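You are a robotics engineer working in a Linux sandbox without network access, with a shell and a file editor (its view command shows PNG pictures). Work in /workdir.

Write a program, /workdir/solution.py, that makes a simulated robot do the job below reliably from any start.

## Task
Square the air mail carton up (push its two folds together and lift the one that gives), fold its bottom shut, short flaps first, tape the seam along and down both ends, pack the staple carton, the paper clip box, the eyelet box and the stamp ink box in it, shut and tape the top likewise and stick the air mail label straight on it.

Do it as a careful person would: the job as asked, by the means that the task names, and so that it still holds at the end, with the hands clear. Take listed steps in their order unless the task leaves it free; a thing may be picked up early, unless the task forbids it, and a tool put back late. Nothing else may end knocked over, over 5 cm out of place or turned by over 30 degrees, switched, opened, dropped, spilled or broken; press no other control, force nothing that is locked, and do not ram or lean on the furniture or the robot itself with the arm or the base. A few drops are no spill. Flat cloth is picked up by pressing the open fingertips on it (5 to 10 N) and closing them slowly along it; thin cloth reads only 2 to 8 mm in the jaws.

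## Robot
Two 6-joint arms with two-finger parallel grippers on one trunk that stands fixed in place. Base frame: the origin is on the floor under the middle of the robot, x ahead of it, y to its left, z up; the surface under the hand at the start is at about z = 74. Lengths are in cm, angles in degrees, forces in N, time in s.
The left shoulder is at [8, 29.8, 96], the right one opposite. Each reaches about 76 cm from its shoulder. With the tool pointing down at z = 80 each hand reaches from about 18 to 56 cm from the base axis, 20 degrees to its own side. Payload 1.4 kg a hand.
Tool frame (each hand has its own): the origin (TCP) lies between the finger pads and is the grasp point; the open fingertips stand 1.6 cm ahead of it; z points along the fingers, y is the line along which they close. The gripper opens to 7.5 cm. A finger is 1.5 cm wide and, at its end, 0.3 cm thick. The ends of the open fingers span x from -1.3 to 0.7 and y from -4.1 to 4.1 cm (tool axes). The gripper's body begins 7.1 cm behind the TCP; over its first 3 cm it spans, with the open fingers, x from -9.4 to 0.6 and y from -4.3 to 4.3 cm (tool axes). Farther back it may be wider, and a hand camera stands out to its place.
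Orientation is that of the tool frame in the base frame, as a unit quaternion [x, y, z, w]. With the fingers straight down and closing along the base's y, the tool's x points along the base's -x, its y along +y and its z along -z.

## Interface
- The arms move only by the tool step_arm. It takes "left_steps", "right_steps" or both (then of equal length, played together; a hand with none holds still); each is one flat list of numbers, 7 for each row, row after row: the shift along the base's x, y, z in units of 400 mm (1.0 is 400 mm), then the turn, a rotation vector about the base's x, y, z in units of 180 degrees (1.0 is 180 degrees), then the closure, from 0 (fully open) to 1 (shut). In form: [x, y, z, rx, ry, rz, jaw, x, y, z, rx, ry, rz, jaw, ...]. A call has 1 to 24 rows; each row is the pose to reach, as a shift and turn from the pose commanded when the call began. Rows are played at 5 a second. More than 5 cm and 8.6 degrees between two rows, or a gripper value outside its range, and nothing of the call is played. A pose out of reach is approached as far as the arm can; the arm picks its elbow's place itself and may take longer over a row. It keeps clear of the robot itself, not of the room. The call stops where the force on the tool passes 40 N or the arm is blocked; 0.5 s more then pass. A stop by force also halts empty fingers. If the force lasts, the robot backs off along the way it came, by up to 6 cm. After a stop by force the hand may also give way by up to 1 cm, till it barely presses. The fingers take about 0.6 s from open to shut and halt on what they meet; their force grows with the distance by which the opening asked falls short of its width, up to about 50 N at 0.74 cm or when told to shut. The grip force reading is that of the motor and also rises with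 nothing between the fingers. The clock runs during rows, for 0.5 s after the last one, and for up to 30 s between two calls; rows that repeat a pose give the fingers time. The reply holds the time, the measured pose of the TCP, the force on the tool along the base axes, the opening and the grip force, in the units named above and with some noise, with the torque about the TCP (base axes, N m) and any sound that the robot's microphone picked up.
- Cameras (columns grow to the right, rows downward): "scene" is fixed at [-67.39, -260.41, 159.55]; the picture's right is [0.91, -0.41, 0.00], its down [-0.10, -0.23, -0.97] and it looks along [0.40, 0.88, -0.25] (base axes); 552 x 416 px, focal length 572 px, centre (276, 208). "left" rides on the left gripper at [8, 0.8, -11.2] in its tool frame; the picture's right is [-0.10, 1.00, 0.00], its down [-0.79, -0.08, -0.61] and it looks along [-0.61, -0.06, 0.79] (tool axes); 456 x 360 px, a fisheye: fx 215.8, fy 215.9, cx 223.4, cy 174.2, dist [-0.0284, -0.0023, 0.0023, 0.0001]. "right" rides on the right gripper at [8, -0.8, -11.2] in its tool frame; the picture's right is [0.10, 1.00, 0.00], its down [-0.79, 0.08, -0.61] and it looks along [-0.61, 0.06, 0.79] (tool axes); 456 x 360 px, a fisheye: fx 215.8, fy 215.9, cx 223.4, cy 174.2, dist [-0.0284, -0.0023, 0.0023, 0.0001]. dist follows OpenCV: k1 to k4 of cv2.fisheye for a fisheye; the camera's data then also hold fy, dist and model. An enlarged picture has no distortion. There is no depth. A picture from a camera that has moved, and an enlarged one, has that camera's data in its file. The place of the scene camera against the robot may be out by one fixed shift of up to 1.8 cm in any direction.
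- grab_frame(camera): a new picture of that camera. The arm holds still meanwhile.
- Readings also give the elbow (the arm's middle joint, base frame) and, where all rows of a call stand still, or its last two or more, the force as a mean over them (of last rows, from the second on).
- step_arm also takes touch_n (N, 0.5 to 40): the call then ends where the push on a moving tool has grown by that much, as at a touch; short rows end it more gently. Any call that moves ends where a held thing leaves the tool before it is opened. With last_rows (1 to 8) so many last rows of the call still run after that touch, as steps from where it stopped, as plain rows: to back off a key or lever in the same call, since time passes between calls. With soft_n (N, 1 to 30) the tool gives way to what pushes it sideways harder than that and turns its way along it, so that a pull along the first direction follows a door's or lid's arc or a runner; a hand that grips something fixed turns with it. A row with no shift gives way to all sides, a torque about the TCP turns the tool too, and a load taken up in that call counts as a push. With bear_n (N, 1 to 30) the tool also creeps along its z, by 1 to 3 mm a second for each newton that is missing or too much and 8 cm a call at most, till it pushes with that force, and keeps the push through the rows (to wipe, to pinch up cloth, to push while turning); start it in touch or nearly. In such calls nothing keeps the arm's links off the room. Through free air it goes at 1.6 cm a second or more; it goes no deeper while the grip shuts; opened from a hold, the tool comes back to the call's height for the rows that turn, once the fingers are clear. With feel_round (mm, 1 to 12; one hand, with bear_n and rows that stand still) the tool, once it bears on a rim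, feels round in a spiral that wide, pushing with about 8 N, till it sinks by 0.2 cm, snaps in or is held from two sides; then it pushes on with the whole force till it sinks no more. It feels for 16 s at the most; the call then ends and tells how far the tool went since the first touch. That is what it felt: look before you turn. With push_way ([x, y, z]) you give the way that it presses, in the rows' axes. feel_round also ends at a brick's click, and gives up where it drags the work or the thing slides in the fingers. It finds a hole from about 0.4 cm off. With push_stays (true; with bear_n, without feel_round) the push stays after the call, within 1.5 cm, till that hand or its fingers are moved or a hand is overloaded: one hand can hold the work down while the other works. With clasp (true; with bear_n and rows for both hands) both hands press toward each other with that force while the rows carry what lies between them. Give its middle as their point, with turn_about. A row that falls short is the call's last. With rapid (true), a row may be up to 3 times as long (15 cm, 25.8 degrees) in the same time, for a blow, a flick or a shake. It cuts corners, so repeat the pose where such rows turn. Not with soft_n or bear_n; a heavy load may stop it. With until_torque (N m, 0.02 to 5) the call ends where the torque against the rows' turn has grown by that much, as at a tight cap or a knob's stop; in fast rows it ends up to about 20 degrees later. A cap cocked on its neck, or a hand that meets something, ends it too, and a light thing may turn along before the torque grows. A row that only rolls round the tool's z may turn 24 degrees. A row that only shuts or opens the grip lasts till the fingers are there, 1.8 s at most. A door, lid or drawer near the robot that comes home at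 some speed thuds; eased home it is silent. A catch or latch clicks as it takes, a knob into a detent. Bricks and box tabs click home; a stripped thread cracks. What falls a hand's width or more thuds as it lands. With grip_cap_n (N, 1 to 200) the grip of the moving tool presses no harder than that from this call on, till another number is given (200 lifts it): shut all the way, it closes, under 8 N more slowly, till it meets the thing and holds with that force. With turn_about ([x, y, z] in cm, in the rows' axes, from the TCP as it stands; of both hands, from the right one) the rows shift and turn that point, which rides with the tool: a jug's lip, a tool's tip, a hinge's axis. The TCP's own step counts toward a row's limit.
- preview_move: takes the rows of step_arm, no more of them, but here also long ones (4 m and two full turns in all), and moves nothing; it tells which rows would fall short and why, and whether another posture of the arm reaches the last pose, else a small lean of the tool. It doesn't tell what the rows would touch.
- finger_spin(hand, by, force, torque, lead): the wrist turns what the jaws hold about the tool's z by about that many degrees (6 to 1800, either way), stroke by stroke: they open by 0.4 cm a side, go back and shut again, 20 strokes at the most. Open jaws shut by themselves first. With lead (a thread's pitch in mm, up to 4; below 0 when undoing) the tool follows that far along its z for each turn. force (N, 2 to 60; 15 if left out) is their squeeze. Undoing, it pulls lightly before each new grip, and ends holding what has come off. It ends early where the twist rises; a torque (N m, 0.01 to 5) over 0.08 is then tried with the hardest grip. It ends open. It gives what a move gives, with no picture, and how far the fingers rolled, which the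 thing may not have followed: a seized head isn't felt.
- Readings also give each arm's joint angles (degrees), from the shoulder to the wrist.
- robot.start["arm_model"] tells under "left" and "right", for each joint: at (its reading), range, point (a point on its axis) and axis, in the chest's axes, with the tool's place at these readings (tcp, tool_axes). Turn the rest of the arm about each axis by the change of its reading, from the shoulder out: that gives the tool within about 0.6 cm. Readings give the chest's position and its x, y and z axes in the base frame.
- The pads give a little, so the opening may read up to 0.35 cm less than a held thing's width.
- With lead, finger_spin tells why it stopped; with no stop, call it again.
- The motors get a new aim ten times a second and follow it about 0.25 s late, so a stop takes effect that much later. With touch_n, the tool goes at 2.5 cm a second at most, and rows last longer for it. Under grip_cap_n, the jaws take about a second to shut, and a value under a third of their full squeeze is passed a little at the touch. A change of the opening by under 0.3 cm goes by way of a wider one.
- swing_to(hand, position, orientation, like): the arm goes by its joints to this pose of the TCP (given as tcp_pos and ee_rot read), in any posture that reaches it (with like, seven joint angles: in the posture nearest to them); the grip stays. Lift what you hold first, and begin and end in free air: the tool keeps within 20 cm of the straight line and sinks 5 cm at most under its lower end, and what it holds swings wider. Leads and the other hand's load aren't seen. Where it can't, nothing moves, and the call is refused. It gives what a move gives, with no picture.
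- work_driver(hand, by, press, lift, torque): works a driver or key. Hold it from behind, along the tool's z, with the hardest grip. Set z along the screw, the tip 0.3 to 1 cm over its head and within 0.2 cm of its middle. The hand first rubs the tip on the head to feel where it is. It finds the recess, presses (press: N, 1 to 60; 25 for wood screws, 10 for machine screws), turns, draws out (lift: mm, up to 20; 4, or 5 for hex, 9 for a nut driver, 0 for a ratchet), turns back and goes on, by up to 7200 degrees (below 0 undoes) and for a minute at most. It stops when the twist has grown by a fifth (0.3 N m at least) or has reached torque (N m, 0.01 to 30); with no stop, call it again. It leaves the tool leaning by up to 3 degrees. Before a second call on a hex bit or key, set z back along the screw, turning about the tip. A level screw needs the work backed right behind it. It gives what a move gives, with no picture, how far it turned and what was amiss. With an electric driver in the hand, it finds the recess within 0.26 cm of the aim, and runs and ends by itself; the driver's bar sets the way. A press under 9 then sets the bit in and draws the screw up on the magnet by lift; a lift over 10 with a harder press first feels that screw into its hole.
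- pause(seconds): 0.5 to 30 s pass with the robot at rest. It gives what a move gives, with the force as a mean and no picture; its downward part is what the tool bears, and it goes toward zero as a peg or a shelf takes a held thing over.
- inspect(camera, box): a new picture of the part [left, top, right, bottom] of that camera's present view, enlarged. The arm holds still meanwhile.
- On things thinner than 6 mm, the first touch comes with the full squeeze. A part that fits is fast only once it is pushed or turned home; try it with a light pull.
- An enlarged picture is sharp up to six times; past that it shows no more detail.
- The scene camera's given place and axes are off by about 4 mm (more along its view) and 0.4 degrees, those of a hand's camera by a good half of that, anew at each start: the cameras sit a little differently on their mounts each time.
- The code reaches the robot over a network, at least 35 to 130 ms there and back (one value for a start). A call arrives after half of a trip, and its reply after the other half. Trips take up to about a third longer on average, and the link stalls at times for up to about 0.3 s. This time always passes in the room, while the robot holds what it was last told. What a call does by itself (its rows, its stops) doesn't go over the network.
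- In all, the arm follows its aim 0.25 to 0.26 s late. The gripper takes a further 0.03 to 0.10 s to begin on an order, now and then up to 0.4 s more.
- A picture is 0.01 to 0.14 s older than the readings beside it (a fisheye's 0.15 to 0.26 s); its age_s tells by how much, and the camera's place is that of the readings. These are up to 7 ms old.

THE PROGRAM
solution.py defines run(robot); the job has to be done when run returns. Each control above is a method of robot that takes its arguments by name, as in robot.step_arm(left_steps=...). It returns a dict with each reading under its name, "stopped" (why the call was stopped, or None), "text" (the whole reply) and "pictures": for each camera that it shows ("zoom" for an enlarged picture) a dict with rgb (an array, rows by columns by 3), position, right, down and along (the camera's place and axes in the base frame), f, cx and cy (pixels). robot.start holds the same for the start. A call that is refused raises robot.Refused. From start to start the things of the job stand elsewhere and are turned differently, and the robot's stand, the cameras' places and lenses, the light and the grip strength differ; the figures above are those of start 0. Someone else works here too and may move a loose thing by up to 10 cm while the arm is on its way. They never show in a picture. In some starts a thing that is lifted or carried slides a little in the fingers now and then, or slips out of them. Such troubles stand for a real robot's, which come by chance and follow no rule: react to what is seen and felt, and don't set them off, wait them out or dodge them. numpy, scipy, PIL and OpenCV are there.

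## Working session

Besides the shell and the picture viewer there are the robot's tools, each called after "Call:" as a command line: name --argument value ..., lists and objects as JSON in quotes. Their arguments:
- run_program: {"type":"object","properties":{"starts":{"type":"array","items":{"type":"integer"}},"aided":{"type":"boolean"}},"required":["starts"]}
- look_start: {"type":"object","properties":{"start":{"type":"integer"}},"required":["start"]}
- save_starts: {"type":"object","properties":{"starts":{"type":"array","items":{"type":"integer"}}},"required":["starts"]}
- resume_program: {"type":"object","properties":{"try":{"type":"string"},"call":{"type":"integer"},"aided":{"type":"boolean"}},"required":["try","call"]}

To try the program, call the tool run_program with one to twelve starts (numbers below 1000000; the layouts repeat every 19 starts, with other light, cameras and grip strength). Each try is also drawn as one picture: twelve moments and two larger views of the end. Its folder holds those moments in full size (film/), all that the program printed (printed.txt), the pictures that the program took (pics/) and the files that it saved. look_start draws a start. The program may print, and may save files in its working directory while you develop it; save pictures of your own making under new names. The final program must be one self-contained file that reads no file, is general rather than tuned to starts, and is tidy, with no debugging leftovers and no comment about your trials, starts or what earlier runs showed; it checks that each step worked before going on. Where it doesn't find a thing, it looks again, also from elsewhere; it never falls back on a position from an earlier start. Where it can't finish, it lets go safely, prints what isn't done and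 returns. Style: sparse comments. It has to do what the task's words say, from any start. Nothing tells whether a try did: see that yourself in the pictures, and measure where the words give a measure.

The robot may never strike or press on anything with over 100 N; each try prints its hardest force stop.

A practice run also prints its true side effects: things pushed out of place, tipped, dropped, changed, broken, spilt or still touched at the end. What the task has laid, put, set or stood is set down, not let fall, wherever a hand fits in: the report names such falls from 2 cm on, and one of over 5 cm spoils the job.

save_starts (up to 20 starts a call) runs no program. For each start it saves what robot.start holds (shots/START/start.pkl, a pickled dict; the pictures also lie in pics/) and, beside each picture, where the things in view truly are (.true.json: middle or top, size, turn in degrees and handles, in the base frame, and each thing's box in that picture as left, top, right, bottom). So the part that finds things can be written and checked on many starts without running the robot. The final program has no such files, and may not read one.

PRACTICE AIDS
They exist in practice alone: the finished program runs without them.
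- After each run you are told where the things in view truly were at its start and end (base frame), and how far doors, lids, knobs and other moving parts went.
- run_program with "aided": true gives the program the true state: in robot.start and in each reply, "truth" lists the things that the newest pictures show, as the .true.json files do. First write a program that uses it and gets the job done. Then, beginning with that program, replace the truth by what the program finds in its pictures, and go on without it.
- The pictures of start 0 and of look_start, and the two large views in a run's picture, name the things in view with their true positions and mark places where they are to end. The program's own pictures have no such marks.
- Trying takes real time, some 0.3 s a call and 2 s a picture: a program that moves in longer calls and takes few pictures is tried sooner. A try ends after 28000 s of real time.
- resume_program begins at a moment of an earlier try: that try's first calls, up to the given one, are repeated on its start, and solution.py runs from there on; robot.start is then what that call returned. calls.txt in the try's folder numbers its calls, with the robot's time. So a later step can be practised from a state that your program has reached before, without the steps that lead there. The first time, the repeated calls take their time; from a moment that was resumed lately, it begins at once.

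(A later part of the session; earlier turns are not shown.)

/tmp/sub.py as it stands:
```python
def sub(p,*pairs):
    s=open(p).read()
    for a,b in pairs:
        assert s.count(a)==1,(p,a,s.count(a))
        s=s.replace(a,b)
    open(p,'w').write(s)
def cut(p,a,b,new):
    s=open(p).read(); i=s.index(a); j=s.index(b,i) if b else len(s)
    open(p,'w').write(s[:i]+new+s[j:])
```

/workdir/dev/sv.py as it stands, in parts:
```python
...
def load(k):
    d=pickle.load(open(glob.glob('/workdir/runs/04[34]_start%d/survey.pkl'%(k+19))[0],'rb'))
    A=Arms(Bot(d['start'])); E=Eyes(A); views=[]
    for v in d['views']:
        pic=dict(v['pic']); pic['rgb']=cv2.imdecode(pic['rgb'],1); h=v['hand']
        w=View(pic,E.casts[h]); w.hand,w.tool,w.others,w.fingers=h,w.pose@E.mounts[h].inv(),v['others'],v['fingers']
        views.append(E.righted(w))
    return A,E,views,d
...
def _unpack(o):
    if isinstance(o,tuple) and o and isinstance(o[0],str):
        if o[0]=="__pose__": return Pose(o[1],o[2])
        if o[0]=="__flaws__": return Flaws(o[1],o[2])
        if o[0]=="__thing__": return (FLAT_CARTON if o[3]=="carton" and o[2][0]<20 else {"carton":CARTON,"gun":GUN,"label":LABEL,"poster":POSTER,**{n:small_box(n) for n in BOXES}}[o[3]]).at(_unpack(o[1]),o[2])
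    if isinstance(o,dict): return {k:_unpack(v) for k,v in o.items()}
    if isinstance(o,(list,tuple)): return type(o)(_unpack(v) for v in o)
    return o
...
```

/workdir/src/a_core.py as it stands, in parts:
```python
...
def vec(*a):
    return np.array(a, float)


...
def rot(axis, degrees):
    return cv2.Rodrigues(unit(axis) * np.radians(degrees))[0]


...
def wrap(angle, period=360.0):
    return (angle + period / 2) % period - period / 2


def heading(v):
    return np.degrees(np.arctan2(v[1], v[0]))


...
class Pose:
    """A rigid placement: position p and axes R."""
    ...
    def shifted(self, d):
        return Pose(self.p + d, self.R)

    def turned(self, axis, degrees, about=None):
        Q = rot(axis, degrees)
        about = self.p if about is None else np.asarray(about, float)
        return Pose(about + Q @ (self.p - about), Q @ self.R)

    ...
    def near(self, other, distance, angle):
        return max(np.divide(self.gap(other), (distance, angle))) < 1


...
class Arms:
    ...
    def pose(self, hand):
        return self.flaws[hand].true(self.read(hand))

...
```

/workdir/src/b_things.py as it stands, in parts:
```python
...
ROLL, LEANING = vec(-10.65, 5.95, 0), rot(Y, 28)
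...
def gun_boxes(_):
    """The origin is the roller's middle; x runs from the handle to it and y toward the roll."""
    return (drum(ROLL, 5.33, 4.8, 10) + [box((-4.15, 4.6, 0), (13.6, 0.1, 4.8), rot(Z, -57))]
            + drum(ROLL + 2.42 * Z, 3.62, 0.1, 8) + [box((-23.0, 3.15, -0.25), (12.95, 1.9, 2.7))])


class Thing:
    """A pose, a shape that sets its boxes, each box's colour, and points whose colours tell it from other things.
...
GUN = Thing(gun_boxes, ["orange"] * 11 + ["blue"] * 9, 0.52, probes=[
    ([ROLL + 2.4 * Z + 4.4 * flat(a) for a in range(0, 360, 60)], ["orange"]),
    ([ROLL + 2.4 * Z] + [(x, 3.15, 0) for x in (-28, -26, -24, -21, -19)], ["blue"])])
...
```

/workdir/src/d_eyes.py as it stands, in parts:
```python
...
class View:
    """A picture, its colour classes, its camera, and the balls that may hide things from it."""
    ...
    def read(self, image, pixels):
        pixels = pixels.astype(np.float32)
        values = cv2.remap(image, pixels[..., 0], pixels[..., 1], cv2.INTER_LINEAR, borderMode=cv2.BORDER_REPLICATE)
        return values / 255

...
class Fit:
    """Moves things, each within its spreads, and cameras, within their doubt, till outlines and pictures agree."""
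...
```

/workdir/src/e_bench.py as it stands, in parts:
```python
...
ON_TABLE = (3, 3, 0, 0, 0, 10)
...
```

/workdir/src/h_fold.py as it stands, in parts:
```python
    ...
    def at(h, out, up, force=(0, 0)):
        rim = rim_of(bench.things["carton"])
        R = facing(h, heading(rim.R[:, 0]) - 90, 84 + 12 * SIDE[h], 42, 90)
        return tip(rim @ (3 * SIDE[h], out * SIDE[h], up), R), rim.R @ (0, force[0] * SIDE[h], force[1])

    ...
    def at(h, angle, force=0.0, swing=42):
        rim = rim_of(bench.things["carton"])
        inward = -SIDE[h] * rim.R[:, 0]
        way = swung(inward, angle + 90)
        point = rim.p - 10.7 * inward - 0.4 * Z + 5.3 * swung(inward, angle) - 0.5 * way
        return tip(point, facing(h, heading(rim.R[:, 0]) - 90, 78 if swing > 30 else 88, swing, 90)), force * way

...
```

```bash
cd /workdir; sed -n '/==== 5 /,/TAPED/p' runs/051_start75/log.txt | cut -c1-190 | sed 's/  [a-z][a-z]=.*//' | grep -v herd | head -60;  grep -n -B8 -A22 "STOP" runs/051_start60/log.txt | cut -c1-170 | sed 's/  [a-z][a-z]=.*//' | head -64
```

```text
==== 5 tape the bottom
[167] SEE carton (41.2 2.8 86.2) hd 90  0.87/200 shape(87 49 93 51 93 -1 -1 7 -0) ERR(-0.3 -0.0 0.0)(0.0 -0.0 -0.8)(0 -0 2 0 2 0 -1 1 -0)
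[175] SEE carton (42.0 1.8 86.1) hd 143  0.88/148 shape(87 48 93 50 93 -3 -2 9 -1) ERR(-0.2 0.1 0.0)(0.1 -0.0 -0.3)(-0 -1 2 -0 2 -2 -2 3 -1)
[177] ~take_gun:5 | r (33.4 -48.2 84.4) e(-0.0 0.0 -0.2) F(1 -1 -0) w5.5
[178] SEE gun (48.7 -36.1 76.9) hd 49  0.61/86 ERR(-0.3 -0.8 0.0)(-0.0 0.0 -1.4)
[179] take_up:4 | r (33.1 -48.8 77.2) e(-0.3 -0.1 0.1) F(1 -1 1) w5.5
[180] take_up:4 | r (33.2 -49.0 74.6) e(-0.2 -0.3 -0.0) F(0 -0 1) w5.5
[181] take_up:5 | r (33.1 -48.9 74.5) e(-0.3 -0.2 -0.1) F(0 0 2) w2.2
[183] take_up:9 | r (33.6 -48.5 85.5) e(0.2 0.2 -0.1) F(-1 -0 -5) w2.2
[185] ~lay_tape:3 | l (29.5 31.6 99.7) e(-0.1 -0.1 0.2) F(-2 0 -2) w7.5 | r (56.8 -6.4 115.2) e(0.0 0.1 -0.9) F(2 0 -4) w2.2
SEAT 0.80/64 (0.8 0.1 1.6 -22.3) used None true (0.1 -9.4 -0.2)(-21.5 0.8 2.3)
[188] ~lay_tape:8 | l (30.5 36.0 99.5) e(-0.1 0.0 0.0) F(-2 -0 -1) w7.5
[190] ~set_down:4 | r (33.4 -48.6 85.6) e(0.1 -0.0 -0.0) F(-1 -0 -4) w2.2
[191] set_down:7 | r (35.5 -48.2 78.4) e(2.1 0.3 1.8) r(2 -6 -0) F(-1 -1 2) w2.2
[192] set_down:8 | r (35.4 -48.4 76.5) e(2.0 0.2 1.9) r(2 -6 -0) F(-0 -1 5) w2.2
[193] let_go:3 | r (35.2 -48.4 75.8) e(1.8 0.1 1.2) r(2 -5 -1) F(0 -1 7) w2.2
[194] let_go:4 | r (33.5 -49.2 74.6) e(0.2 -0.6 -0.0) F(0 -0 2) w5.5
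[195] set_down:11 | r (33.2 -48.7 85.4) e(-0.0 -0.1 -0.2) F(0 -1 -1) w5.5
[196] SEE gun (51.5 -35.7 76.9) hd 47  0.65/76 ERR(-0.4 -0.4 0.0)(-0.0 -0.0 -0.4)
[197] ~take_gun:5 | r (35.9 -47.9 84.5) e(0.1 -0.1 -0.1) F(-0 0 0) w5.5
[198] SEE gun (51.7 -35.7 76.9) hd 46  0.57/77 ERR(-0.2 -0.4 0.0)(-0.0 0.0 -0.7)
[199] take_up:4 | r (35.8 -47.8 77.3) e(-0.2 -0.0 0.2) F(0 -0 1) w5.5
[200] take_up:4 | r (35.8 -47.7 74.7) e(-0.1 0.0 0.1) F(1 -1 1) w5.5
[201] take_up:5 | r (35.8 -47.7 74.6) e(-0.1 0.0 -0.0) F(-1 0 1) w2.2
[203] take_up:9 | r (36.0 -47.7 85.4) e(0.1 0.0 -0.2) F(-1 -0 -5) w2.2
[205] ~lay_tape:3 | l (29.4 31.7 99.6) e(-0.2 -0.0 0.0) F(1 -0 1) w7.5 | r (56.7 -6.3 115.8) e(-0.1 0.2 -0.4) F(4 1 -3) w2.2
SEAT 0.97/84 (0.4 0.1 -1.0 -19.4) used None true (0.1 -3.5 -0.8)(-7.4 0.3 -1.0)
[208] ~lay_tape:8 | l (30.4 35.9 99.4) e(-0.2 -0.1 -0.1) F(-1 -0 -1) w7.5
[210] ~set_down:4 | r (33.5 -48.4 85.3) e(0.2 0.2 -0.3) F(1 -2 -4) w2.2
[211] set_down:7 | r (33.9 -48.5 77.0) e(0.6 0.1 0.4) F(1 2 -2) w2.2
[212] set_down:8 | r (34.8 -48.1 75.7) e(1.4 0.5 1.1) r(2 -4 0) F(-1 1 1) w2.2
[213] let_go:3 | r (34.7 -48.2 75.1) e(1.4 0.4 0.5) r(2 -4 0) F(-0 1 1) w2.2
[214] let_go:4 | r (33.5 -48.7 74.6) e(0.2 -0.1 -0.0) F(0 -0 1) w5.5
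[215] set_down:11 | r (33.3 -48.8 85.5) e(0.1 -0.2 -0.1) F(0 0 -1) w5.5
[216] SEE gun (50.3 -35.5 76.9) hd 48  0.63/77 ERR(-0.4 -0.7 0.0)(-0.0 0.0 -1.4)
[217] ~take_gun:5 | r (34.7 -48.1 84.7) e(-0.0 -0.3 0.1) F(-1 1 -1) w5.5
[220] SEE gun (50.5 -35.3 76.9) hd 48  0.56/72 ERR(-0.2 -0.6 0.0)(-0.0 0.0 -1.4)
[221] take_up:4 | r (34.8 -47.7 77.3) e(-0.1 0.0 0.2) F(-0 0 0) w5.5
[222] take_up:4 | r (34.8 -47.6 74.6) e(-0.2 0.0 -0.0) F(0 0 1) w5.5
[223] take_up:5 | r (34.8 -47.7 74.6) e(-0.1 0.0 -0.0) F(-0 -0 2) w2.2
[225] take_up:9 | r (34.9 -47.5 85.5) e(0.0 0.2 -0.1) F(-1 0 -5) w2.2
[227] ~lay_tape:3 | l (29.5 31.7 99.5) e(-0.1 0.0 -0.0) F(1 1 1) w7.5 | r (56.9 -6.2 115.7) e(0.1 0.2 -0.4) F(2 1 -3) w2.2
SEAT 0.96/81 (0.2 0.1 0.2 0.8) used (0.0 0.0 -0.1)(0.4 0.0 -0.0) true (-0.0 -0.3 -0.6)(1.4 0.9 -0.9)
[230] ~roll_strip:21 | l (37.0 5.7 100.1) e(-0.1 0.2 -0.3) F(-1 1 -0) w7.5
[232] SEE carton (41.9 1.9 86.1) hd 143  0.90/139 shape(87 46 93 51 93 -3 -2 9 -1) ERR(-0.2 0.2 0.0)(0.1 -0.0 -0.2)(-0 -3 2 0 2 -2 -2 4 -1)
[233] hold_down:1 | l (36.9 5.8 96.3) e(-0.1 0.2 -0.1) F(0 0 1) w7.5
[234] hold_down:3 | l (35.8 6.7 92.6) e(-1.1 1.0 -1.1) r(2 3 0) F(-2 1 10) w7.5
[235] hold_down:3 | l (35.7 6.6 91.8) e(-1.2 1.0 -1.0) r(2 3 0) F(-1 2 13) w4.9
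[236] hold_down:3 | l (35.8 6.6 91.7) e(-1.2 1.0 -0.2) r(2 3 0) F(-5 5 18) w3.3
[237] SEE carton (41.8 2.1 86.1) hd 143  0.84/122 shape(87 89 93 89 93 -3 -2 9 -1) ERR(-0.4 0.2 0.0)(0.2 -0.1 -0.3)(0 -1 2 -1 2 -0 -2 4 -1)
[238] roll:1 | r (57.4 -6.9 107.5) e(0.0 0.0 0.4) F(1 -1 -3) w2.2
   [239] heard: rip, rip
   [241] heard: rip, rip, rip
[241] roll:1 | r (45.1 2.3 112.5) e(0.3 -0.3 -0.3) F(2 1 1) w2.2
[242] pin:1 | l (37.0 5.8 96.3) e(0.1 -0.0 -0.1) F(0 0 -2) w3.2
[243] pin:2 | l (39.9 10.7 94.3) e(0.0 0.1 -0.1) F(-3 -1 -1) w0.0
[244] pin:3 | l (40.0 10.8 91.8) e(0.1 0.2 0.0) F(1 0 10) w0.0
   [245] heard: rip, rip, rip
[245] roll:1 | r (34.4 10.2 112.3) e(0.1 -0.3 -0.3) F(1 1 1) w2.2
   [247] heard: rip, rip
46-[54] let_go:4 | l (45.8 35.1 75.3) e(-0.2 0.1 0.2) F(-1 -0 1) w6.8  
47-[55] set_down:11 | l (45.9 35.1 82.0) e(-0.1 0.1 -0.1) F(1 -1 -0) w6.8  
48-[56] SEE eyelet box (46.2 35.2 74.0) hd 7  0.89/39 ERR(0.3 0.5 0.0)(-0.0 0.0 -0.3)
49-[57] ~take_box:5 | l (55.8 45.0 82.8) e(-0.0 0.1 0.0) F(-1 -0 -0) w7.3  
50-[58] SEE staple carton (56.1 45.1 74.0) hd 109  0.89/48 ERR(0.2 0.5 -0.0)(0.0 -0.0 0.1)
51-[59] take_up:4 | l (55.9 45.1 78.5) e(-0.2 0.1 0.2) F(1 0 2) w7.3  
52-[60] take_up:4 | l (56.0 45.2 75.9) e(-0.1 0.1 0.1) F(0 0 0) w7.3  
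53-[61] take_up:5 | l (56.0 45.3 75.6) e(-0.1 0.3 -0.2) F(0 -0 1) w4.7  
54:   [63] STOP stopped in row 4 (left hand): the held thing left the tool; the commanded pose is now the measured one
55-[64] take_up:9 | l (56.2 45.3 82.9) e(0.0 0.0 0.0) F(-0 0 -0) w0.1  
56-[65] let_go:3 | l (56.0 45.2 82.6) e(-0.2 -0.1 -0.2) F(-2 -0 0) w0.1  
57-[66] let_go:4 | l (55.8 45.1 82.5) e(-0.4 -0.1 -0.4) F(-2 -1 -0) w7.3  
58-[67] take_up:16 | l (55.8 45.0 82.5) e(-0.3 -0.1 -0.3) F(1 0 1) w7.3  
59-[68] ~spy_seek:3 | l (29.2 31.1 98.4) e(-0.4 -0.6 -1.1) F(0 0 0) w0.0 | r (29.6 -31.7 99.1) e(0.0 -0.0 -0.5) F(1 -1 0) w0.0  
60-[70] regain:6 | l (29.2 31.6 99.2) e(-0.4 -0.1 -0.4) F(-2 -1 -0) w0.0  
61-[72] SEE staple carton (55.2 44.8 74.0) hd 111 seek2 0.61/22 0.43/15 0.53/20 0.31/11 0.17/6 0.31/11 0.18/6 0.23/8 ERR(-0.4 0.3 -0.0)(0.0 -0.0 0.8)
62-[73] ~take_box:5 | l (55.3 45.0 83.2) e(0.1 0.2 0.4) F(-4 -2 -1) w7.3  
63-[74] SEE staple carton (55.8 44.9 74.0) hd 110  0.89/47 ERR(0.2 0.4 -0.0)(0.0 -0.0 0.1)
64-[75] take_up:4 | l (55.7 45.2 78.5) e(-0.1 0.3 0.2) F(-0 -0 1) w7.3  
65-[76] take_up:4 | l (55.9 45.2 76.0) e(0.1 0.3 0.3) F(0 0 1) w7.3  
66-[77] take_up:5 | l (55.8 45.3 75.8) e(-0.0 0.4 -0.0) F(0 0 1) w4.7  
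67-[79] take_up:9 | l (55.6 45.1 82.4) e(-0.2 0.2 -0.3) F(1 1 -2) w4.7  
68-[80] ~set_down:4 | l (31.9 31.1 82.8) e(-0.1 0.1 0.0) F(2 0 -2) w4.7  
69-[81] set_down:7 | l (31.9 31.0 77.9) e(-0.1 0.0 0.1) F(-1 0 -0) w4.7  
70-[82] set_down:8 | l (31.7 31.1 75.9) e(-0.3 0.1 0.1) F(0 0 -2) w4.7  
71-[83] let_go:3 | l (31.7 31.2 75.7) e(-0.3 0.2 -0.1) F(-1 -1 -1) w4.7  
72-[84] let_go:4 | l (31.6 31.1 75.7) e(-0.4 0.1 -0.1) F(-0 -0 -0) w7.3  
73-[85] set_down:11 | l (31.9 31.1 82.8) e(-0.2 0.1 0.0) F(-1 0 -1) w7.3  
74-[86] SEE staple carton (30.9 31.1 74.0) hd 1  0.87/47 ERR(-0.3 0.4 0.0)(0.0 0.0 0.3)
75-[87] ~take_box:5 | l (63.8 28.7 83.0) e(0.3 0.3 0.3) F(-3 -0 -1) w6.2  
76-[88] SEE stamp ink box (63.5 28.2 74.0) hd 0  0.85/47 ERR(0.1 0.0 -0.0)(0.0 0.0 0.3)
--
160-[179] SEE gun (48.9 -35.1 76.9) hd 49 UNSURE 0.49/73 0.49/73 0.10/18 0.09/11 ERR(-0.2 0.3 0.0)(-0.0 0.0 -1.3)
161-[180] ~spy_seek:3 | l (29.6 31.8 99.8) e(-0.1 0.1 0.2) F(-1 -1 -0) w0.0 | r (29.6 -31.8 99.1) e(-0.0 -0.1 -0.5) F(0 0 -0) w0.0
162-[182] SEE gun (48.5 -35.3 76.9) hd 49 seek2 0.60/108 ERR(-0.6 0.1 0.0)(-0.0 0.0 -0.8)
163-[183] ~take_gun:5 | r (33.3 -48.0 84.3) e(-0.1 0.0 -0.3) F(-1 0 1) w5.5
164-[184] take_up:4 | r (33.3 -48.1 76.7) e(-0.0 -0.1 -0.4) F(-0 0 1) w5.5
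165-[185] take_up:4 | r (33.1 -48.0 74.2) e(-0.2 0.1 -0.4) F(-1 -0 1) w5.5
166-[186] take_up:5 | r (33.2 -48.1 74.2) e(-0.1 -0.1 -0.4) F(0 0 2) w2.2
167-[188] take_up:9 | r (33.5 -48.0 85.1) e(0.1 0.1 -0.5) F(-0 0 -4) w2.2
168:   [190] STOP stopped in row 23 (right hand): the arm was blocked; the commanded pose is now the measured one
169-[191] ~lay_tape:3 | l (29.6 31.8 99.9) e(0.0 0.0 0.0) F(-0 -0 0) w0.0 | r (56.0 -6.7 112.4) e(0.0 0.0 0.0) F(0 0 -3) w2.2
170-[193] regain:6 | l (29.6 31.8 99.9) e(0.0 0.0 0.0) F(0 -0 0) w0.0
171-SEAT 0.98/82 (-0.1 0.1 -0.1 1.2) used (0.0 0.3 0.1)(0.6 -0.0 -0.0) true (0.2 0.1 0.0)(0.7 -0.0 1.0)
172-[196] ~roll_strip:21 | l (36.7 5.8 99.9) e(0.0 0.5 -0.5) F(-0 1 -0) w7.5
173-[198] SEE carton (41.4 1.5 86.2) hd 143  0.87/137 shape(88 47 94 51 93 -0 -1 7 -1) ERR(-0.2 0.2 0.0)(0.2 -0.1 -0.5)(0 -3 1 -0 -1 -1 -1 6 -1)
174-[199] hold_down:1 | l (36.5 5.6 96.0) e(0.1 0.3 -0.4) F(1 0 1) w7.5
175-[200] hold_down:3 | l (35.6 6.0 92.6) e(-0.9 0.7 -1.1) r(2 3 0) F(-0 0 10) w7.5
176-[201] hold_down:3 | l (35.5 6.0 92.0) e(-0.9 0.7 -0.8) r(2 3 0) F(-3 4 18) w5.0
177-[202] hold_down:3 | l (35.6 5.8 91.8) e(-0.9 0.5 -0.1) r(2 3 -0) F(-5 4 20) w3.3
178-[203] SEE carton (41.2 1.7 86.1) hd 143  0.81/115 shape(88 89 94 89 93 -0 -1 7 -1) ERR(-0.5 0.2 0.0)(0.1 0.1 -0.2)(0 -1 1 -2 -1 -1 -1 6 -1)
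179-[204] roll:1 | r (57.0 -7.4 106.3) e(0.2 -0.2 -0.6) F(-0 1 -4) w2.2
180-   [205] heard: rip
181-   [206] heard: rip
182-   [207] heard: rip, rip
183-[207] roll:1 | r (45.0 2.0 112.0) e(0.7 -0.4 -0.6) F(3 -0 2) w2.2
184-[208] pin:1 | l (36.2 5.5 95.7) e(-0.0 0.0 -0.6) F(0 -0 -1) w3.2
185-[209] pin:2 | l (39.0 10.3 93.9) e(-0.2 -0.0 -0.5) F(-3 -0 -0) w0.0
186-[210] pin:3 | l (39.5 10.1 91.9) e(0.3 -0.1 0.1) F(-1 -0 13) w0.0
187-   [211] heard: rip, rip, rip
188-[211] roll:1 | r (34.2 10.1 111.8) e(0.5 -0.3 -0.7) F(1 -0 1) w2.2
189-   [213] heard: rip, rip
190-[213] roll:1 | r (24.1 17.8 101.0) e(1.2 -0.8 -0.7) r(-2 -1 -3) F(-3 3 -2) w2.2
```

```bash
cd /workdir; cat src/d_eyes.py; sed -n 18,96p src/b_things.py; grep -h "SEE gun.*seek" runs/051*/log.txt | sed 's/.*seek/seek/; s/ERR.*//' | tr '\n' '|'
```

```text
# ---------------------------------------------------------------- fitting things to pictures

EDGES = np.array([np.roll((0, a, b), k) for k in range(3) for a in (-1, 1) for b in (-1, 1)], float)
EDGE_WAYS = np.repeat(np.eye(3), 4, axis=0)
VIEW_DOUBT = vec(0.15, 0.15, 0.15, 0.25, 0.25, 0.25)
GRAIN = 0.12
FROM_AFAR = (30, 20, 14, 9, 6, 4, 3)


def shades(rgb):
    """Warmth, greenness and lightness of each pixel, as logarithms."""
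    r, g, b = np.moveaxis(np.log(cv2.GaussianBlur(rgb.astype(np.float32), (0, 0), 0.8) + 6), 2, 0)
    return r - b, g - (r + b) / 2, (r + g + b) / 3


def colour_cast(rgb):
    warm, green, light = shades(rgb)
    cast = (-0.06, 0.02)
    for _ in range(3):
        grey = (np.abs(warm - cast[0]) < 0.17) & (np.abs(green - cast[1]) < 0.08) & (light > 3.3)
        weight = np.exp(light[grey]) ** 2
        cast = [np.average(shade[grey], weights=weight) for shade in (warm, green)]
    return cast


def entry(boxes, eye, rays):
    """How far along each ray each box begins; infinite where it is missed."""
    inverse = np.linalg.inv(boxes[:, :, :3])
    start = np.einsum("bij,bj->bi", inverse, eye - boxes[:, :, 3])
    way = np.einsum("bij,nj->nbi", inverse, rays) + 1e-12
    near, far = (-np.sign(way) - start) / way, (np.sign(way) - start) / way
    near, far = near.max(axis=2), far.min(axis=2)
    return np.where((near < far) & (far > 0), near, np.inf)


class View:
    """A picture, its colour classes, its camera, and the balls that may hide things from it."""

    def __init__(self, picture, cast, balls=NOTHING):
        self.lens, self.balls = picture, balls
        self.pose = Pose(picture["position"], np.column_stack([picture[k] for k in ("right", "down", "along")]))
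        self.rgb = picture["rgb"]
        warm, green, light = shades(picture["rgb"])
        warm, green = warm - cast[0], green - cast[1]
        table = (warm < -0.18) & (warm > -0.6) & (np.abs(green) < 0.1) & (light > 3.3)
        level = np.median(light[table]) if table.sum() > 300 else 4.4
        lit, plain = light > 2.9, np.abs(green) < 0.12
        self.masks = {"table": table & (light > level - 0.6),
                      "card": lit & (warm > 0.2) & (green < 0.06 + 0.2 * warm),
                      "orange": lit & (warm > 0.8) & (green > -0.08) & (green < 0.22 * warm),
                      "yellow": (warm > 0.55) & (green > 0.25 * warm) & (light > level - 0.7),
                      "green": lit & (green > 0.16) & (warm < 0.15), "purple": lit & (green < -0.16) & (warm < 0.05),
                      "red": lit & (green < -0.16) & (warm > 0.35), "blue": lit & (warm < -0.62),
                      "white": (light > level + 0.2) & (np.abs(warm) < 0.35),
                      "dark": light < level + 0.2, "black": plain & (light < level - 0.45) & (np.abs(warm) < 0.16) | ~lit}
        self.masks = {name: mask * np.uint8(255) for name, mask in self.masks.items()}

    def pixels(self, points):
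        x, y, z = np.moveaxis((points - self.pose.p) @ self.pose.R, -1, 0)
        lens = self.lens
        if lens.get("model") == "fisheye":
            r = np.hypot(x, y) + 1e-9
            angle = np.minimum(np.arctan2(r, z), 1.5)
            scale = angle * np.polyval([*lens["dist"][::-1], 1], angle ** 2) / r
        else:
            scale = 1 / np.maximum(z, 1e-3)
        return np.stack([lens["cx"] + lens["f"] * x * scale, lens["cy"] + lens["f"] * y * scale], -1)

    def rays(self, pixels):
        lens = self.lens
        xy = (np.array(pixels, float) - (lens["cx"], lens["cy"])) / lens["f"]
        r = np.linalg.norm(xy, axis=-1, keepdims=True) + 1e-9
        angle = np.arctan(r)
        if lens.get("model") == "fisheye":
            for _ in range(4):
                angle = r / np.polyval([*lens["dist"][::-1], 1], angle ** 2)
        return np.concatenate([xy / r * np.sin(angle), np.cos(angle)], -1) @ self.pose.R.T

    def read(self, image, pixels):
        pixels = pixels.astype(np.float32)
        values = cv2.remap(image, pixels[..., 0], pixels[..., 1], cv2.INTER_LINEAR, borderMode=cv2.BORDER_REPLICATE)
        return values / 255

    def shows(self, points):
        """Which points lie in the picture with no part of the robot before them."""
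        pixels, rays = self.pixels(points), points - self.pose.p
        depth = np.linalg.norm(rays, axis=1)
        inside = np.all((pixels > 2) & (pixels < np.array(self.rgb.shape[1::-1]) - 3), axis=1)
        if self.lens.get("model") == "fisheye":
            inside &= np.linalg.norm(pixels - (self.lens["cx"], self.lens["cy"]), axis=1) < 218
        offsets = self.balls[:, :3] - self.pose.p
        along = (rays / depth[:, None]) @ offsets.T
        hit = ((offsets ** 2).sum(axis=1) - along ** 2 < self.balls[:, 3] ** 2) & (along > 0) & (along < depth[:, None] + 1)
        return inside & ~hit.any(axis=1)

    def outline(self, colours, boxes, spacing=5):
        """Points on the thing's visible outline: box number, place in that box, point, and a pixel's step outward."""
        eye = self.pose.p
        seen_from = np.einsum("bij,bj->bi", np.linalg.inv(boxes[:, :, :3]), eye - boxes[:, :, 3])
        which, edge = np.nonzero((seen_from[:, None] * EDGES > 1).sum(axis=2) == 1)
        ways = np.einsum("nij,nj->ni", boxes[which, :, :3], EDGE_WAYS[edge])
        rays = np.einsum("nij,nj->ni", boxes[which, :, :3], EDGES[edge]) + boxes[which, :, 3] - eye
        span = 2 * self.lens["f"] * np.linalg.norm(np.cross(ways, rays), axis=1) / (rays ** 2).sum(axis=1)
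        count = np.minimum(np.round(span / spacing + 0.1), 40).astype(int)
        t = np.concatenate([(2 * np.arange(n) + 1) / max(n, 1) - 1 for n in count] + [[]])
        which, edge, ways = (np.repeat(a, count, axis=0) for a in (which, edge, ways))
        local = EDGES[edge] + t[:, None] * EDGE_WAYS[edge]
        arms = np.einsum("nij,nj->ni", boxes[which, :, :3], local)
        points = arms + boxes[which, :, 3]
        out = np.cross(ways, points - eye)
        grain = np.maximum(np.linalg.norm(points - eye, axis=1) / self.lens["f"], GRAIN)
        out *= (np.sign((out * arms).sum(axis=1)) * grain / np.linalg.norm(out, axis=1))[:, None]
        hits = entry(boxes, eye, points + 0.7 * out - eye)
        alike = colours[which][:, None] == colours
        keep = ~(np.isfinite(hits) & (alike | (hits < 0.985))).any(axis=1) & self.shows(points)
        return which[keep], local[keep], points[keep], out[keep]

    def edges(self, colours, points, out, reach):
        """How many pixels outward each point's colour ends: very many if nowhere, not a number if it is hidden."""
        steps = np.arange(-reach - 4, reach + 5)
        pixels = self.pixels(points[:, None] + steps[:, None] * out[:, None])
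        inside = np.zeros(pixels.shape[:2])
        for colour in set(colours):
            inside[colours == colour] = self.read(self.masks[colour], pixels[colours == colour])
        sums = np.cumsum(inside, axis=1)
        drop = (2 * sums[:, 3:-5] - sums[:, :-8] - sums[:, 6:-2]) / 3
        best = np.argmax(drop * (1 - 0.35 * np.abs(steps[4:-4]) / reach), axis=1)
        rows = np.arange(len(points))
        rgb = self.read(self.rgb, pixels)[rows[:, None], best[:, None] + np.arange(8)]
        near, far = rgb[:, :2].mean(axis=1), rgb[:, 6:].mean(axis=1)
        share = np.einsum("nki,ni->nk", rgb[:, 1:7] - far[:, None], near - far) / (((near - far) ** 2).sum(axis=1)[:, None] + 1e-5)
        found = steps[4:-4][best] - 3.5 + np.clip(share, -0.2, 1.2).sum(axis=1)
        dark = self.read(self.masks["black"], pixels)[rows[:, None], best[:, None] + np.arange(5, 8)].mean(axis=1)
        hidden = (dark > 0.5) & (colours != "white") | ~self.shows(points + (found + 2)[:, None] * out)
        return np.where(drop[rows, best] < 0.55, 1e3, np.where(hidden, np.nan, found))

    def moved(self, by):
        view = copy.copy(self)
        view.pose = Pose(self.pose.p + by[:3], turn(by[3:]) @ self.pose.R)
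        return view


class Fit:
    """Moves things, each within its spreads, and cameras, within their doubt, till outlines and pictures agree."""

    def __init__(self, things, spreads, views, reaches=(20, 14, 9, 6, 4, 3), doubt=None, twists=0):
        doubt = np.diag(np.tile(VIEW_DOUBT, len(views)) ** 2) if doubt is None else doubt
        spreads = [np.pad(np.array(s, float), (0, 6 + len(t.shape) - len(s))) for s, t in zip(spreads, things)]
        starts = np.cumsum([0] + [len(s) for s in spreads] + [6] * len(views))
        parts = [slice(a, b) for a, b in zip(starts, starts[1:])]
        prior = block_diag(np.diag(np.maximum(np.concatenate(spreads), 1e-4) ** -2), np.linalg.inv(doubt))
        x = np.zeros(starts[-1])
        x[starts[len(things)]:] = twists
        for reach in reaches:
            rows, misses, owners = [np.zeros((0, len(x)))], [[]], [[]]
            for i, first in enumerate(things):
                thing = first.stepped(x[parts[i]])
                boxes = thing.boxes()
                bends = {k: thing.stepped(np.eye(len(spreads[i]))[k]).boxes() - boxes
                         for k in np.flatnonzero(spreads[i]) if k > 5}
                for part, view in zip(parts[len(things):], views):
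                    view = view.moved(x[part])
                    which, local, points, out = view.outline(thing.colours, boxes)
                    if len(which) < 4:
                        continue
                    miss = view.edges(thing.colours[which], points, out, reach)
                    normal, row = out / (out ** 2).sum(axis=1)[:, None], np.zeros((len(which), len(x)))
                    row[:, part] = -np.hstack([normal, np.radians(np.cross(points - view.pose.p, normal))])
                    row[:, starts[i]:starts[i] + 6] = np.hstack([normal, np.radians(np.cross(points - thing.pose.p, normal))])
                    for k, bend in bends.items():
                        row[:, starts[i] + k] = np.einsum("ni,nij,nj->n", normal, bend[which], np.c_[local, np.ones(len(local))])
                    seen = np.isfinite(miss)
                    rows.append(row[seen])
                    misses.append(miss[seen])
                    owners.append(np.full(seen.sum(), i))
            rows, misses, owners = np.vstack(rows), np.concatenate(misses), np.concatenate(owners)
            step = np.zeros(len(x))
            for slack in (1.2, 0.6, 0.35, 0.25):
                weights = 0.5 / (1 + ((misses - rows @ step) / max(slack * reach, 1.0)) ** 2) ** 2
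                information = rows.T @ (rows * weights[:, None]) + prior
                step = np.linalg.solve(information, rows.T @ (weights * misses) - prior @ x)
            x = x + step
        close = np.abs(misses - rows @ step) < 1.5
        self.things = [thing.stepped(x[part]) for thing, part in zip(things, parts)]
        self.twists = x[starts[len(things)]:]
        self.errors = [np.sqrt(np.diag(np.linalg.inv(information)))[part] for part in parts[:len(things)]]
        self.counts = [close[owners == i].sum() for i in range(len(things))]
        self.shares = [count / ((owners == i).sum() + 2) for i, count in enumerate(self.counts)]
        self.thing, self.error, self.count, self.share = self.things[0], self.errors[0], self.counts[0], self.shares[0]
        self.sure = all(n >= 14 and share >= t.sure for t, n, share in zip(things, self.counts, self.shares))


def probed(views, spots, R, probes):
    """For each spot, how well all probes (points, colours) of a thing that stands there meet their colours."""
    score = np.zeros(len(spots))
    for view in views:
        shares = []
        for points, colours in probes:
            pixels = view.pixels(spots[:, None] + np.array(points, float) @ R.T)
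            inside = np.all((pixels > 0) & (pixels < np.array(view.rgb.shape[1::-1]) - 1), axis=2)
            shares.append(np.mean(inside * np.max([view.read(view.masks[c], pixels) for c in colours], axis=0), axis=1))
        score += np.prod(shares, axis=0)
    return score


def find(thing, spread, views, radius, yaws, step=1.5, tries=3, doubt=None):
    """The best fit of the thing within the radius of its pose, turned by one of the yaws."""
    marks = np.arange(-(radius // step), radius // step + 1) * step
    spots = thing.pose.p + [(x, y, 0) for x in marks for y in marks if np.hypot(x, y) <= radius]
    spots = spots[(spots[:, 0] > 10) & (spots[:, 0] < 95)]
    turns = [rot(Z, yaw) @ thing.pose.R for yaw in yaws]
    probes = thing.probes or [(np.concatenate([b[:, 3] + 0.7 * EDGES[::3] @ b[:, :3].T for b in thing.build(thing.shape)]),
                               thing.colours[:1])]
    if len(spots) > 400:
        spots = spots[np.argsort(-np.max([probed(views, spots, R, probes) for R in turns[::3]], axis=0))[:200]]
    scores = np.array([probed(views, spots, R, probes) for R in turns])
    fits = []
    for _ in range(tries):
        k, i = np.unravel_index(np.argmax(scores), scores.shape)
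        fits.append(Fit([thing.at(Pose(spots[i], turns[k]))], [spread], views, doubt=doubt))
        scores[np.ix_(np.abs(wrap(np.array(yaws) - yaws[k])) < 25, np.linalg.norm(spots - spots[i], axis=1) < 4)] = -1e9
        if fits[-1].share > 0.85:
            break
    return max(fits, key=lambda fit: fit.count * fit.share)


def locate(thing, spread, views, radius, yaws):
    """The thing's fit where it should be, or else the best one round about, on whichever side it lies."""
    fit = Fit([thing], [spread], views)
    if radius and not fit.sure:
        fit = find(thing, spread, views, radius, yaws)
    if fit.share > 0.75:
        return fit
    fits = [fit] + [find(side.at(fit.thing.pose), spread, views, 4, range(0, 180, 20), 1.0) for side in thing.sides]
    return max(fits, key=lambda fit: fit.count * fit.share * (1.15 if lies_flat(fit.thing) else 1)) if thing.sides else fit


class Eyes:
    """Takes pictures and sets their cameras where they truly are."""

    def __init__(self, arms):
        self.arms, pictures = arms, arms.robot.start["pictures"]
        self.casts = {camera: colour_cast(picture["rgb"]) for camera, picture in pictures.items()}
        self.mounts = {h: arms.read(h).inv() @ View(pictures[h], self.casts[h]).pose for h in HANDS}

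    def view(self, hand, held=NOTHING):
        for _ in range(4):
            view = View(self.arms.robot.grab_frame(camera=hand)["pictures"][hand], self.casts[hand])
            view.hand, view.tool = hand, view.pose @ self.mounts[hand].inv()
            if view.tool.near(self.arms.read(hand), 0.3, 0.3):
                break
            self.arms.wait(0.7)
        other = arm_balls(OTHER[hand], self.arms.pose(OTHER[hand]), self.arms.width(OTHER[hand]))
        view.others = np.vstack([other, held]) + (0, 0, 0, 1)
        view.fingers = hand_balls(hand, round(self.arms.width(hand), 1))[6:] + (0, 0, 0, 0.6)
        return self.righted(view)

    def righted(self, view):
        flaws, view = self.arms.flaws[view.hand], copy.copy(view)
        tool = flaws.true(view.tool)
        view.pose = tool @ self.mounts[view.hand] @ flaws.seat
        view.balls = np.vstack([placed(tool, view.fingers), view.others])
        return view

    def calibrate(self, things, spreads, views, reaches):
        """Fits the things together with both arms' flaws."""
        arms = self.arms
        known = np.concatenate([arms.flaws[h].values for h in HANDS])
        arms.flaws = {h: Flaws(h) for h in HANDS}
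        views = [self.righted(view) for view in views]
        levers = np.vstack([np.kron([view.hand == h for h in HANDS], arms.flaws[view.hand].levers(view.tool, view.pose))
                            for view in views])
        variances = np.tile(Flaws.SPREAD, 2) ** 2
        doubt = levers * variances @ levers.T + 0.4 * np.diag(np.tile(VIEW_DOUBT, len(views)) ** 2)
        fit = Fit(things, spreads, views, reaches, doubt, levers @ known)
        values = variances * (levers.T @ np.linalg.solve(doubt, fit.twists))
        arms.flaws = {h: Flaws(h, part) for h, part in zip(HANDS, np.split(values, 2))}
        arms.want = {h: arms.pose(h) for h in HANDS}
        return fit
    return [box(middle, (2 * radius * np.cos(half), 2 * radius * np.sin(half), height), rot(Z, 180 * k / count))
            for k in range(count)]


def carton_boxes(shape):
    """x runs along the seam, z from the bottom to the top.

    Shape: the corners' angle, then the angles of the bottom and of the top flaps, long and short by turns."""
    a, b = vec(-LENGTH / 2, -WIDTH / 2, 0), vec(LENGTH / 2, -WIDTH / 2, 0)
    side = WIDTH * flat(180 - shape[0])
    corners = [a, b, b + side, a + side]
    boxes = []
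    for k in range(4):
        along = corners[(k + 1) % 4] - corners[k]
        length = np.linalg.norm(along)
        along = along / length
        out, hinge = vec(along[1], -along[0], 0), 4.65 if k % 2 else 5.05
        middle = corners[k] + along * length / 2 + out * CARD / 2
        boxes.append(box(middle, (length + 0.3, CARD, 2 * hinge), np.column_stack([along, out, Z])))
        for up, angle in ((-Z, shape[1 + k]), (Z, shape[5 + k])):
            c, s = np.cos(np.radians(angle)), np.sin(np.radians(angle))
            way = c * up - s * out
            boxes.append(box(middle + hinge * up + way * FLAP / 2, (length - 0.2, CARD, FLAP),
                             np.column_stack([along, c * out + s * up, way])))
    return boxes


def gun_boxes(_):
    """The origin is the roller's middle; x runs from the handle to it and y toward the roll."""
    return (drum(ROLL, 5.33, 4.8, 10) + [box((-4.15, 4.6, 0), (13.6, 0.1, 4.8), rot(Z, -57))]
            + drum(ROLL + 2.42 * Z, 3.62, 0.1, 8) + [box((-23.0, 3.15, -0.25), (12.95, 1.9, 2.7))])


class Thing:
    """A pose, a shape that sets its boxes, each box's colour, and points whose colours tell it from other things.

    It counts as seen where the share "sure" of its outline is found. Its sides are the ways in which it may lie."""

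    def __init__(self, build, colours, sure=0.0, shape=(), probes=(), sides=()):
        self.build, self.colours, self.sure, self.probes, self.sides = build, np.array(colours), sure, probes, sides
        self.pose, self.shape = Pose(), np.array(shape, float)

    def at(self, pose=None, shape=None):
        thing = copy.copy(self)
        thing.pose, thing.shape = pose or self.pose, np.array(self.shape if shape is None else shape, float)
        return thing

    def boxes(self):
        boxes = self.pose.R @ np.array(self.build(self.shape))
        boxes[:, :, 3] += self.pose.p
        return boxes

    def stepped(self, step):
        return self.at(Pose(self.pose.p + step[:3], turn(step[3:6]) @ self.pose.R), self.shape + step[6:])


def lattice(xs, ys, zs):
    return np.array(list(itertools.product(xs, ys, zs)), float)


def small_box(name):
    (colour, (length, width, height)), sides = BOXES[name], []
    for size in ((length, width, height), (length, height, width), (width, height, length)):
        sides.append(Thing(lambda shape: [box((0, 0, shape[2] / 2), shape)], [colour], 0.42, size,
                           [(lattice((-0.4, 0, 0.4), (-0.36, 0.36), (0.3, 0.8)) * size, [colour])], sides))
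    return sides[0]


def lies_flat(small):
    return small.shape[2] <= small.shape[1] + 0.01


CARTON = Thing(carton_boxes, ["card"] * 12, 0.7, [90] + [0] * 8)
FLAT_CARTON = Thing(carton_boxes, ["card"] * 12, 0.7, [2] + [0] * 8, [
    (lattice((-22, -15, -7, 1, 8), (-6.3,), (-10, -7, 0, 7, 10)), ["card"]),
    (np.vstack([lattice((-27, 13), (-7,), (-9, 0, 9)), lattice((-20, -7, 6), (-7,), (-15, 15))]), ["table"])])
GUN = Thing(gun_boxes, ["orange"] * 11 + ["blue"] * 9, 0.52, probes=[
    ([ROLL + 2.4 * Z + 4.4 * flat(a) for a in range(0, 360, 60)], ["orange"]),
    ([ROLL + 2.4 * Z] + [(x, 3.15, 0) for x in (-28, -26, -24, -21, -19)], ["blue"])])
seek2 0.60/108 |seek2 0.63/116 |seek2 0.64/112 |seek2 0.62/109 |seek2 0.61/107 |seek2 0.62/110 |seek2 0.59/104 |seek2 0.59/103 |seek2 0.60/110 |seek2 0.03/6 0.33/53 0.37/61 0.58/83 |seek2 0.65/94 |seek2 0.61/111 |seek2 0.63/116 |seek2 0.55/61 |seek2 0.54/60 |seek4 0.50/54 0.51/56 0.13/18 0.49/52 0.57/136 |seek2 0.55/61 |
```

```bash
cd /workdir; ls runs/051_start66/v_*gun.jpg; python3 -c "
import cv2,glob,numpy as np
a=cv2.imread('runs/051_start66/v_218_gun.jpg'); f=sorted(glob.glob('runs/051_start66/v_2[12]*gun.jpg'))[-1]; b=cv2.imread(f); print(f,a.shape,b.shape)
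cv2.imwrite('pics/m.png',np.hstack([a,b[:,b.shape[1]//2:]]))"
```

```text
runs/051_start66/v_029_gun.jpg
runs/051_start66/v_041_gun.jpg
runs/051_start66/v_173_gun.jpg
runs/051_start66/v_177_gun.jpg
runs/051_start66/v_218_gun.jpg
runs/051_start66/v_222_gun.jpg
runs/051_start66/v_382_gun.jpg
runs/051_start66/v_386_gun.jpg
runs/051_start66/v_427_gun.jpg
runs/051_start66/v_431_gun.jpg
runs/051_start66/v_493_gun.jpg
runs/051_start66/v_505_gun.jpg
runs/051_start66/v_222_gun.jpg (540, 684, 3) (540, 1368, 3)
```

View /workdir/pics/m.png

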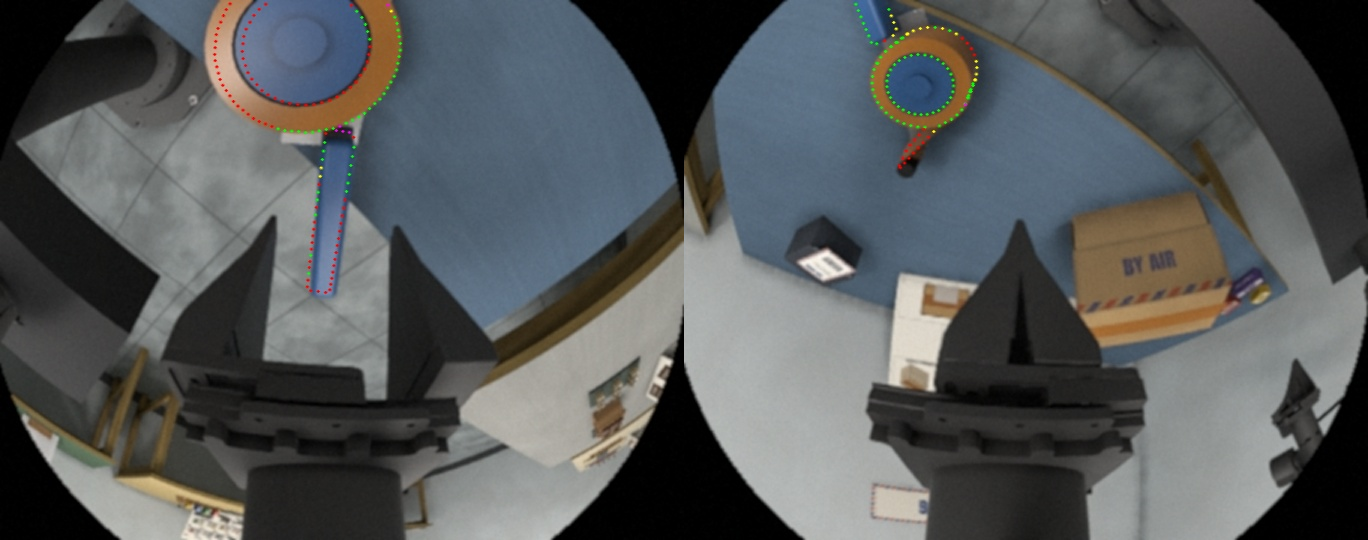

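```bash
cd /workdir; cat > /tmp/t4.py <<'E'
exec(open('/workdir/dev/sv.py').read())
def vload(f):
    d=_unpack(pickle.load(open(f,'rb'))); V=[]
    for w in d['views']:
        v=View(dict(w['lens'],rgb=cv2.imdecode(w['lens']['rgb'],1)),w['cast'],w['balls']); v.pose=w['pose']; v.hand=w['hand']; V.append(v)
    return V,d
def g2(_): b=gun_boxes(0); return b[:10]+b[11:]
G2=Thing(g2,["orange"]*10+["blue"]*9,.52,probes=GUN.probes)
G3=Thing(g2,["card"]*10+["blue"]*9,.52,probes=GUN.probes)
def g4(_): b=gun_boxes(0); return b[:10]+b[-1:]
G4=Thing(g4,["card"]*10+["blue"],.52,probes=GUN.probes)
fs=sorted(glob.glob('/workdir/runs/051*/v_*_gun.pkl')+glob.glob('/workdir/runs/048*/v_*_gun.pkl'))[int(sys.argv[1])::2]
R=[]
for f in fs:
    V,d=vload(f); t=d['truth'].get('blue tape gun')
    if not t or t.get('tilt',0)>3: continue
    Rz=rot(Z,t['yaw']); T=Pose(vec(*t['centre'])+Rz@vec(14.25,-5.3,0),Rz)
    row=[len(V)]
    for G in (GUN,G2,G3,G4):
        a=Fit([G.at(T.shifted((.7,-.7,0)))],[ON_TABLE],V)
        w=Fit([G.at(T.turned(Z,50,T@ROLL))],[ON_TABLE],V)
        row+=[a.share,np.linalg.norm(a.thing.pose@(-20,3,0)-T@(-20,3,0)),abs(wrap(heading(a.thing.pose.R[:,0])-t['yaw'])),w.share if not w.thing.pose.near(T,3,10) else 0]
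    R.append(row)
pickle.dump(R,open('/tmp/g%s.pkl'%sys.argv[1],'wb'))
E
export OMP_NUM_THREADS=1 OPENBLAS_NUM_THREADS=1; time (python3 /tmp/t4.py 0 & python3 /tmp/t4.py 1; wait); python3 -c "
import pickle,numpy as np
np.set_printoptions(precision=2,suppress=True)
R=np.array(pickle.load(open('/tmp/g0.pkl','rb'))+pickle.load(open('/tmp/g1.pkl','rb')))
for m,n in ((R[:,0]==1,'near'),(R[:,0]>1,'far')):
  print(n,m.sum())
  for k in range(4):
    r=R[m][:,1+4*k:5+4*k]; print('  ',k,'share',np.percentile(r[:,0],[0,5,25,50]),'err',np.percentile(r[:,1],[50,95,100]),'yaw',np.percentile(r[:,2],[50,95,100]),'wrong',np.percentile(r[:,3],[50,95,100]))
"
```

```text
near 191
   0 share [0.28 0.4  0.53 0.6 ] err [0.48 0.81 1.  ] yaw [0.74 1.98 2.55] wrong [0.35 0.47 0.53]
   1 share [0.28 0.4  0.53 0.6 ] err [0.48 0.81 1.  ] yaw [0.74 1.98 2.55] wrong [0.35 0.5  0.53]
   2 share [0.29 0.49 0.66 0.73] err [0.49 0.82 1.06] yaw [0.65 1.55 2.2 ] wrong [0.44 0.49 0.52]
   3 share [0.37 0.55 0.72 0.78] err [0.51 0.83 1.1 ] yaw [0.75 1.66 2.15] wrong [0.35 0.48 0.49]
far 32
   0 share [0.48 0.48 0.55 0.58] err [0.32 0.75 1.03] yaw [0.5  2.22 5.21] wrong [0.43 0.48 0.51]
   1 share [0.53 0.55 0.61 0.62] err [0.3  0.75 0.8 ] yaw [0.42 1.62 2.73] wrong [0.52 0.61 0.63]
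   2 share [0.62 0.63 0.66 0.74] err [0.42 0.88 0.92] yaw [0.57 1.82 2.37] wrong [0.63 0.68 0.7 ]
   3 share [0.59 0.62 0.68 0.74] err [0.48 0.94 0.96] yaw [0.63 1.6  2.49] wrong [0.56 0.66 0.66]
real	0m26.206s
user	0m50.848s
sys	0m0.235s
```

```bash
cd /workdir; cp src/d_eyes.py /tmp/d_eyes.bak; python3 - <<'E'
exec(open('/tmp/sub.py').read())
sub('src/d_eyes.py',
('rows, misses, owners = [np.zeros((0, len(x)))], [[]], [[]]','rows, misses, owners, colours = [np.zeros((0, len(x)))], [[]], [[]], [np.zeros(0, str)]'),
('''                    owners.append(np.full(seen.sum(), i))
            rows, misses, owners = np.vstack(rows), np.concatenate(misses), np.concatenate(owners)
''','''                    owners.append(np.full(seen.sum(), i))
                    colours.append(thing.colours[which][seen])
            rows, misses, owners, colours = map(np.concatenate, (rows, misses, owners, colours))
'''),
('''        self.shares = [count / ((owners == i).sum() + 2) for i, count in enumerate(self.counts)]
''','''        self.shares = [min(close[mine].sum() / (mine.sum() + 2) for mine in (owners == i) & (colours == np.unique(t.colours)[:, None]))
                       for i, t in enumerate(things)]
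'''))
E
export OMP_NUM_THREADS=1 OPENBLAS_NUM_THREADS=1; cat > /tmp/t5.py <<'E'
import pickle,numpy as np
np.set_printoptions(precision=2,suppress=True)
R=np.array(pickle.load(open('/tmp/g0.pkl','rb'))+pickle.load(open('/tmp/g1.pkl','rb')))
for m,n in ((R[:,0]==1,'near'),(R[:,0]>1,'far')):
  print(n,m.sum())
  for k in range(4):
    r=R[m][:,1+4*k:5+4*k]; print('  ',k,'share',np.percentile(r[:,0],[0,5,25,50]),'err',np.percentile(r[:,1],[50,95,100]),'yaw',np.percentile(r[:,2],[50,95,100]),'wrong',np.percentile(r[:,3],[50,95,100]))
E
(python3 /tmp/t4.py 0 & python3 /tmp/t4.py 1; wait); python3 /tmp/t5.py
```

```text
near 191
   0 share [0.11 0.3  0.48 0.53] err [0.48 0.81 1.  ] yaw [0.74 1.98 2.55] wrong [0.2  0.38 0.4 ]
   1 share [0.11 0.28 0.46 0.51] err [0.48 0.81 1.  ] yaw [0.74 1.98 2.55] wrong [0.21 0.38 0.44]
   2 share [0.13 0.31 0.47 0.53] err [0.49 0.82 1.06] yaw [0.65 1.55 2.2 ] wrong [0.22 0.39 0.46]
   3 share [0.16 0.28 0.5  0.57] err [0.51 0.83 1.1 ] yaw [0.75 1.66 2.15] wrong [0. 0. 0.]
far 32
   0 share [0.41 0.43 0.47 0.51] err [0.32 0.75 1.03] yaw [0.5  2.22 5.21] wrong [0.41 0.44 0.45]
   1 share [0.46 0.5  0.55 0.57] err [0.3  0.75 0.8 ] yaw [0.42 1.62 2.73] wrong [0.44 0.57 0.58]
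   2 share [0.55 0.58 0.63 0.68] err [0.42 0.88 0.92] yaw [0.57 1.82 2.37] wrong [0.44 0.59 0.63]
   3 share [0.42 0.46 0.51 0.62] err [0.48 0.94 0.96] yaw [0.63 1.6  2.49] wrong [0. 0. 0.]
```

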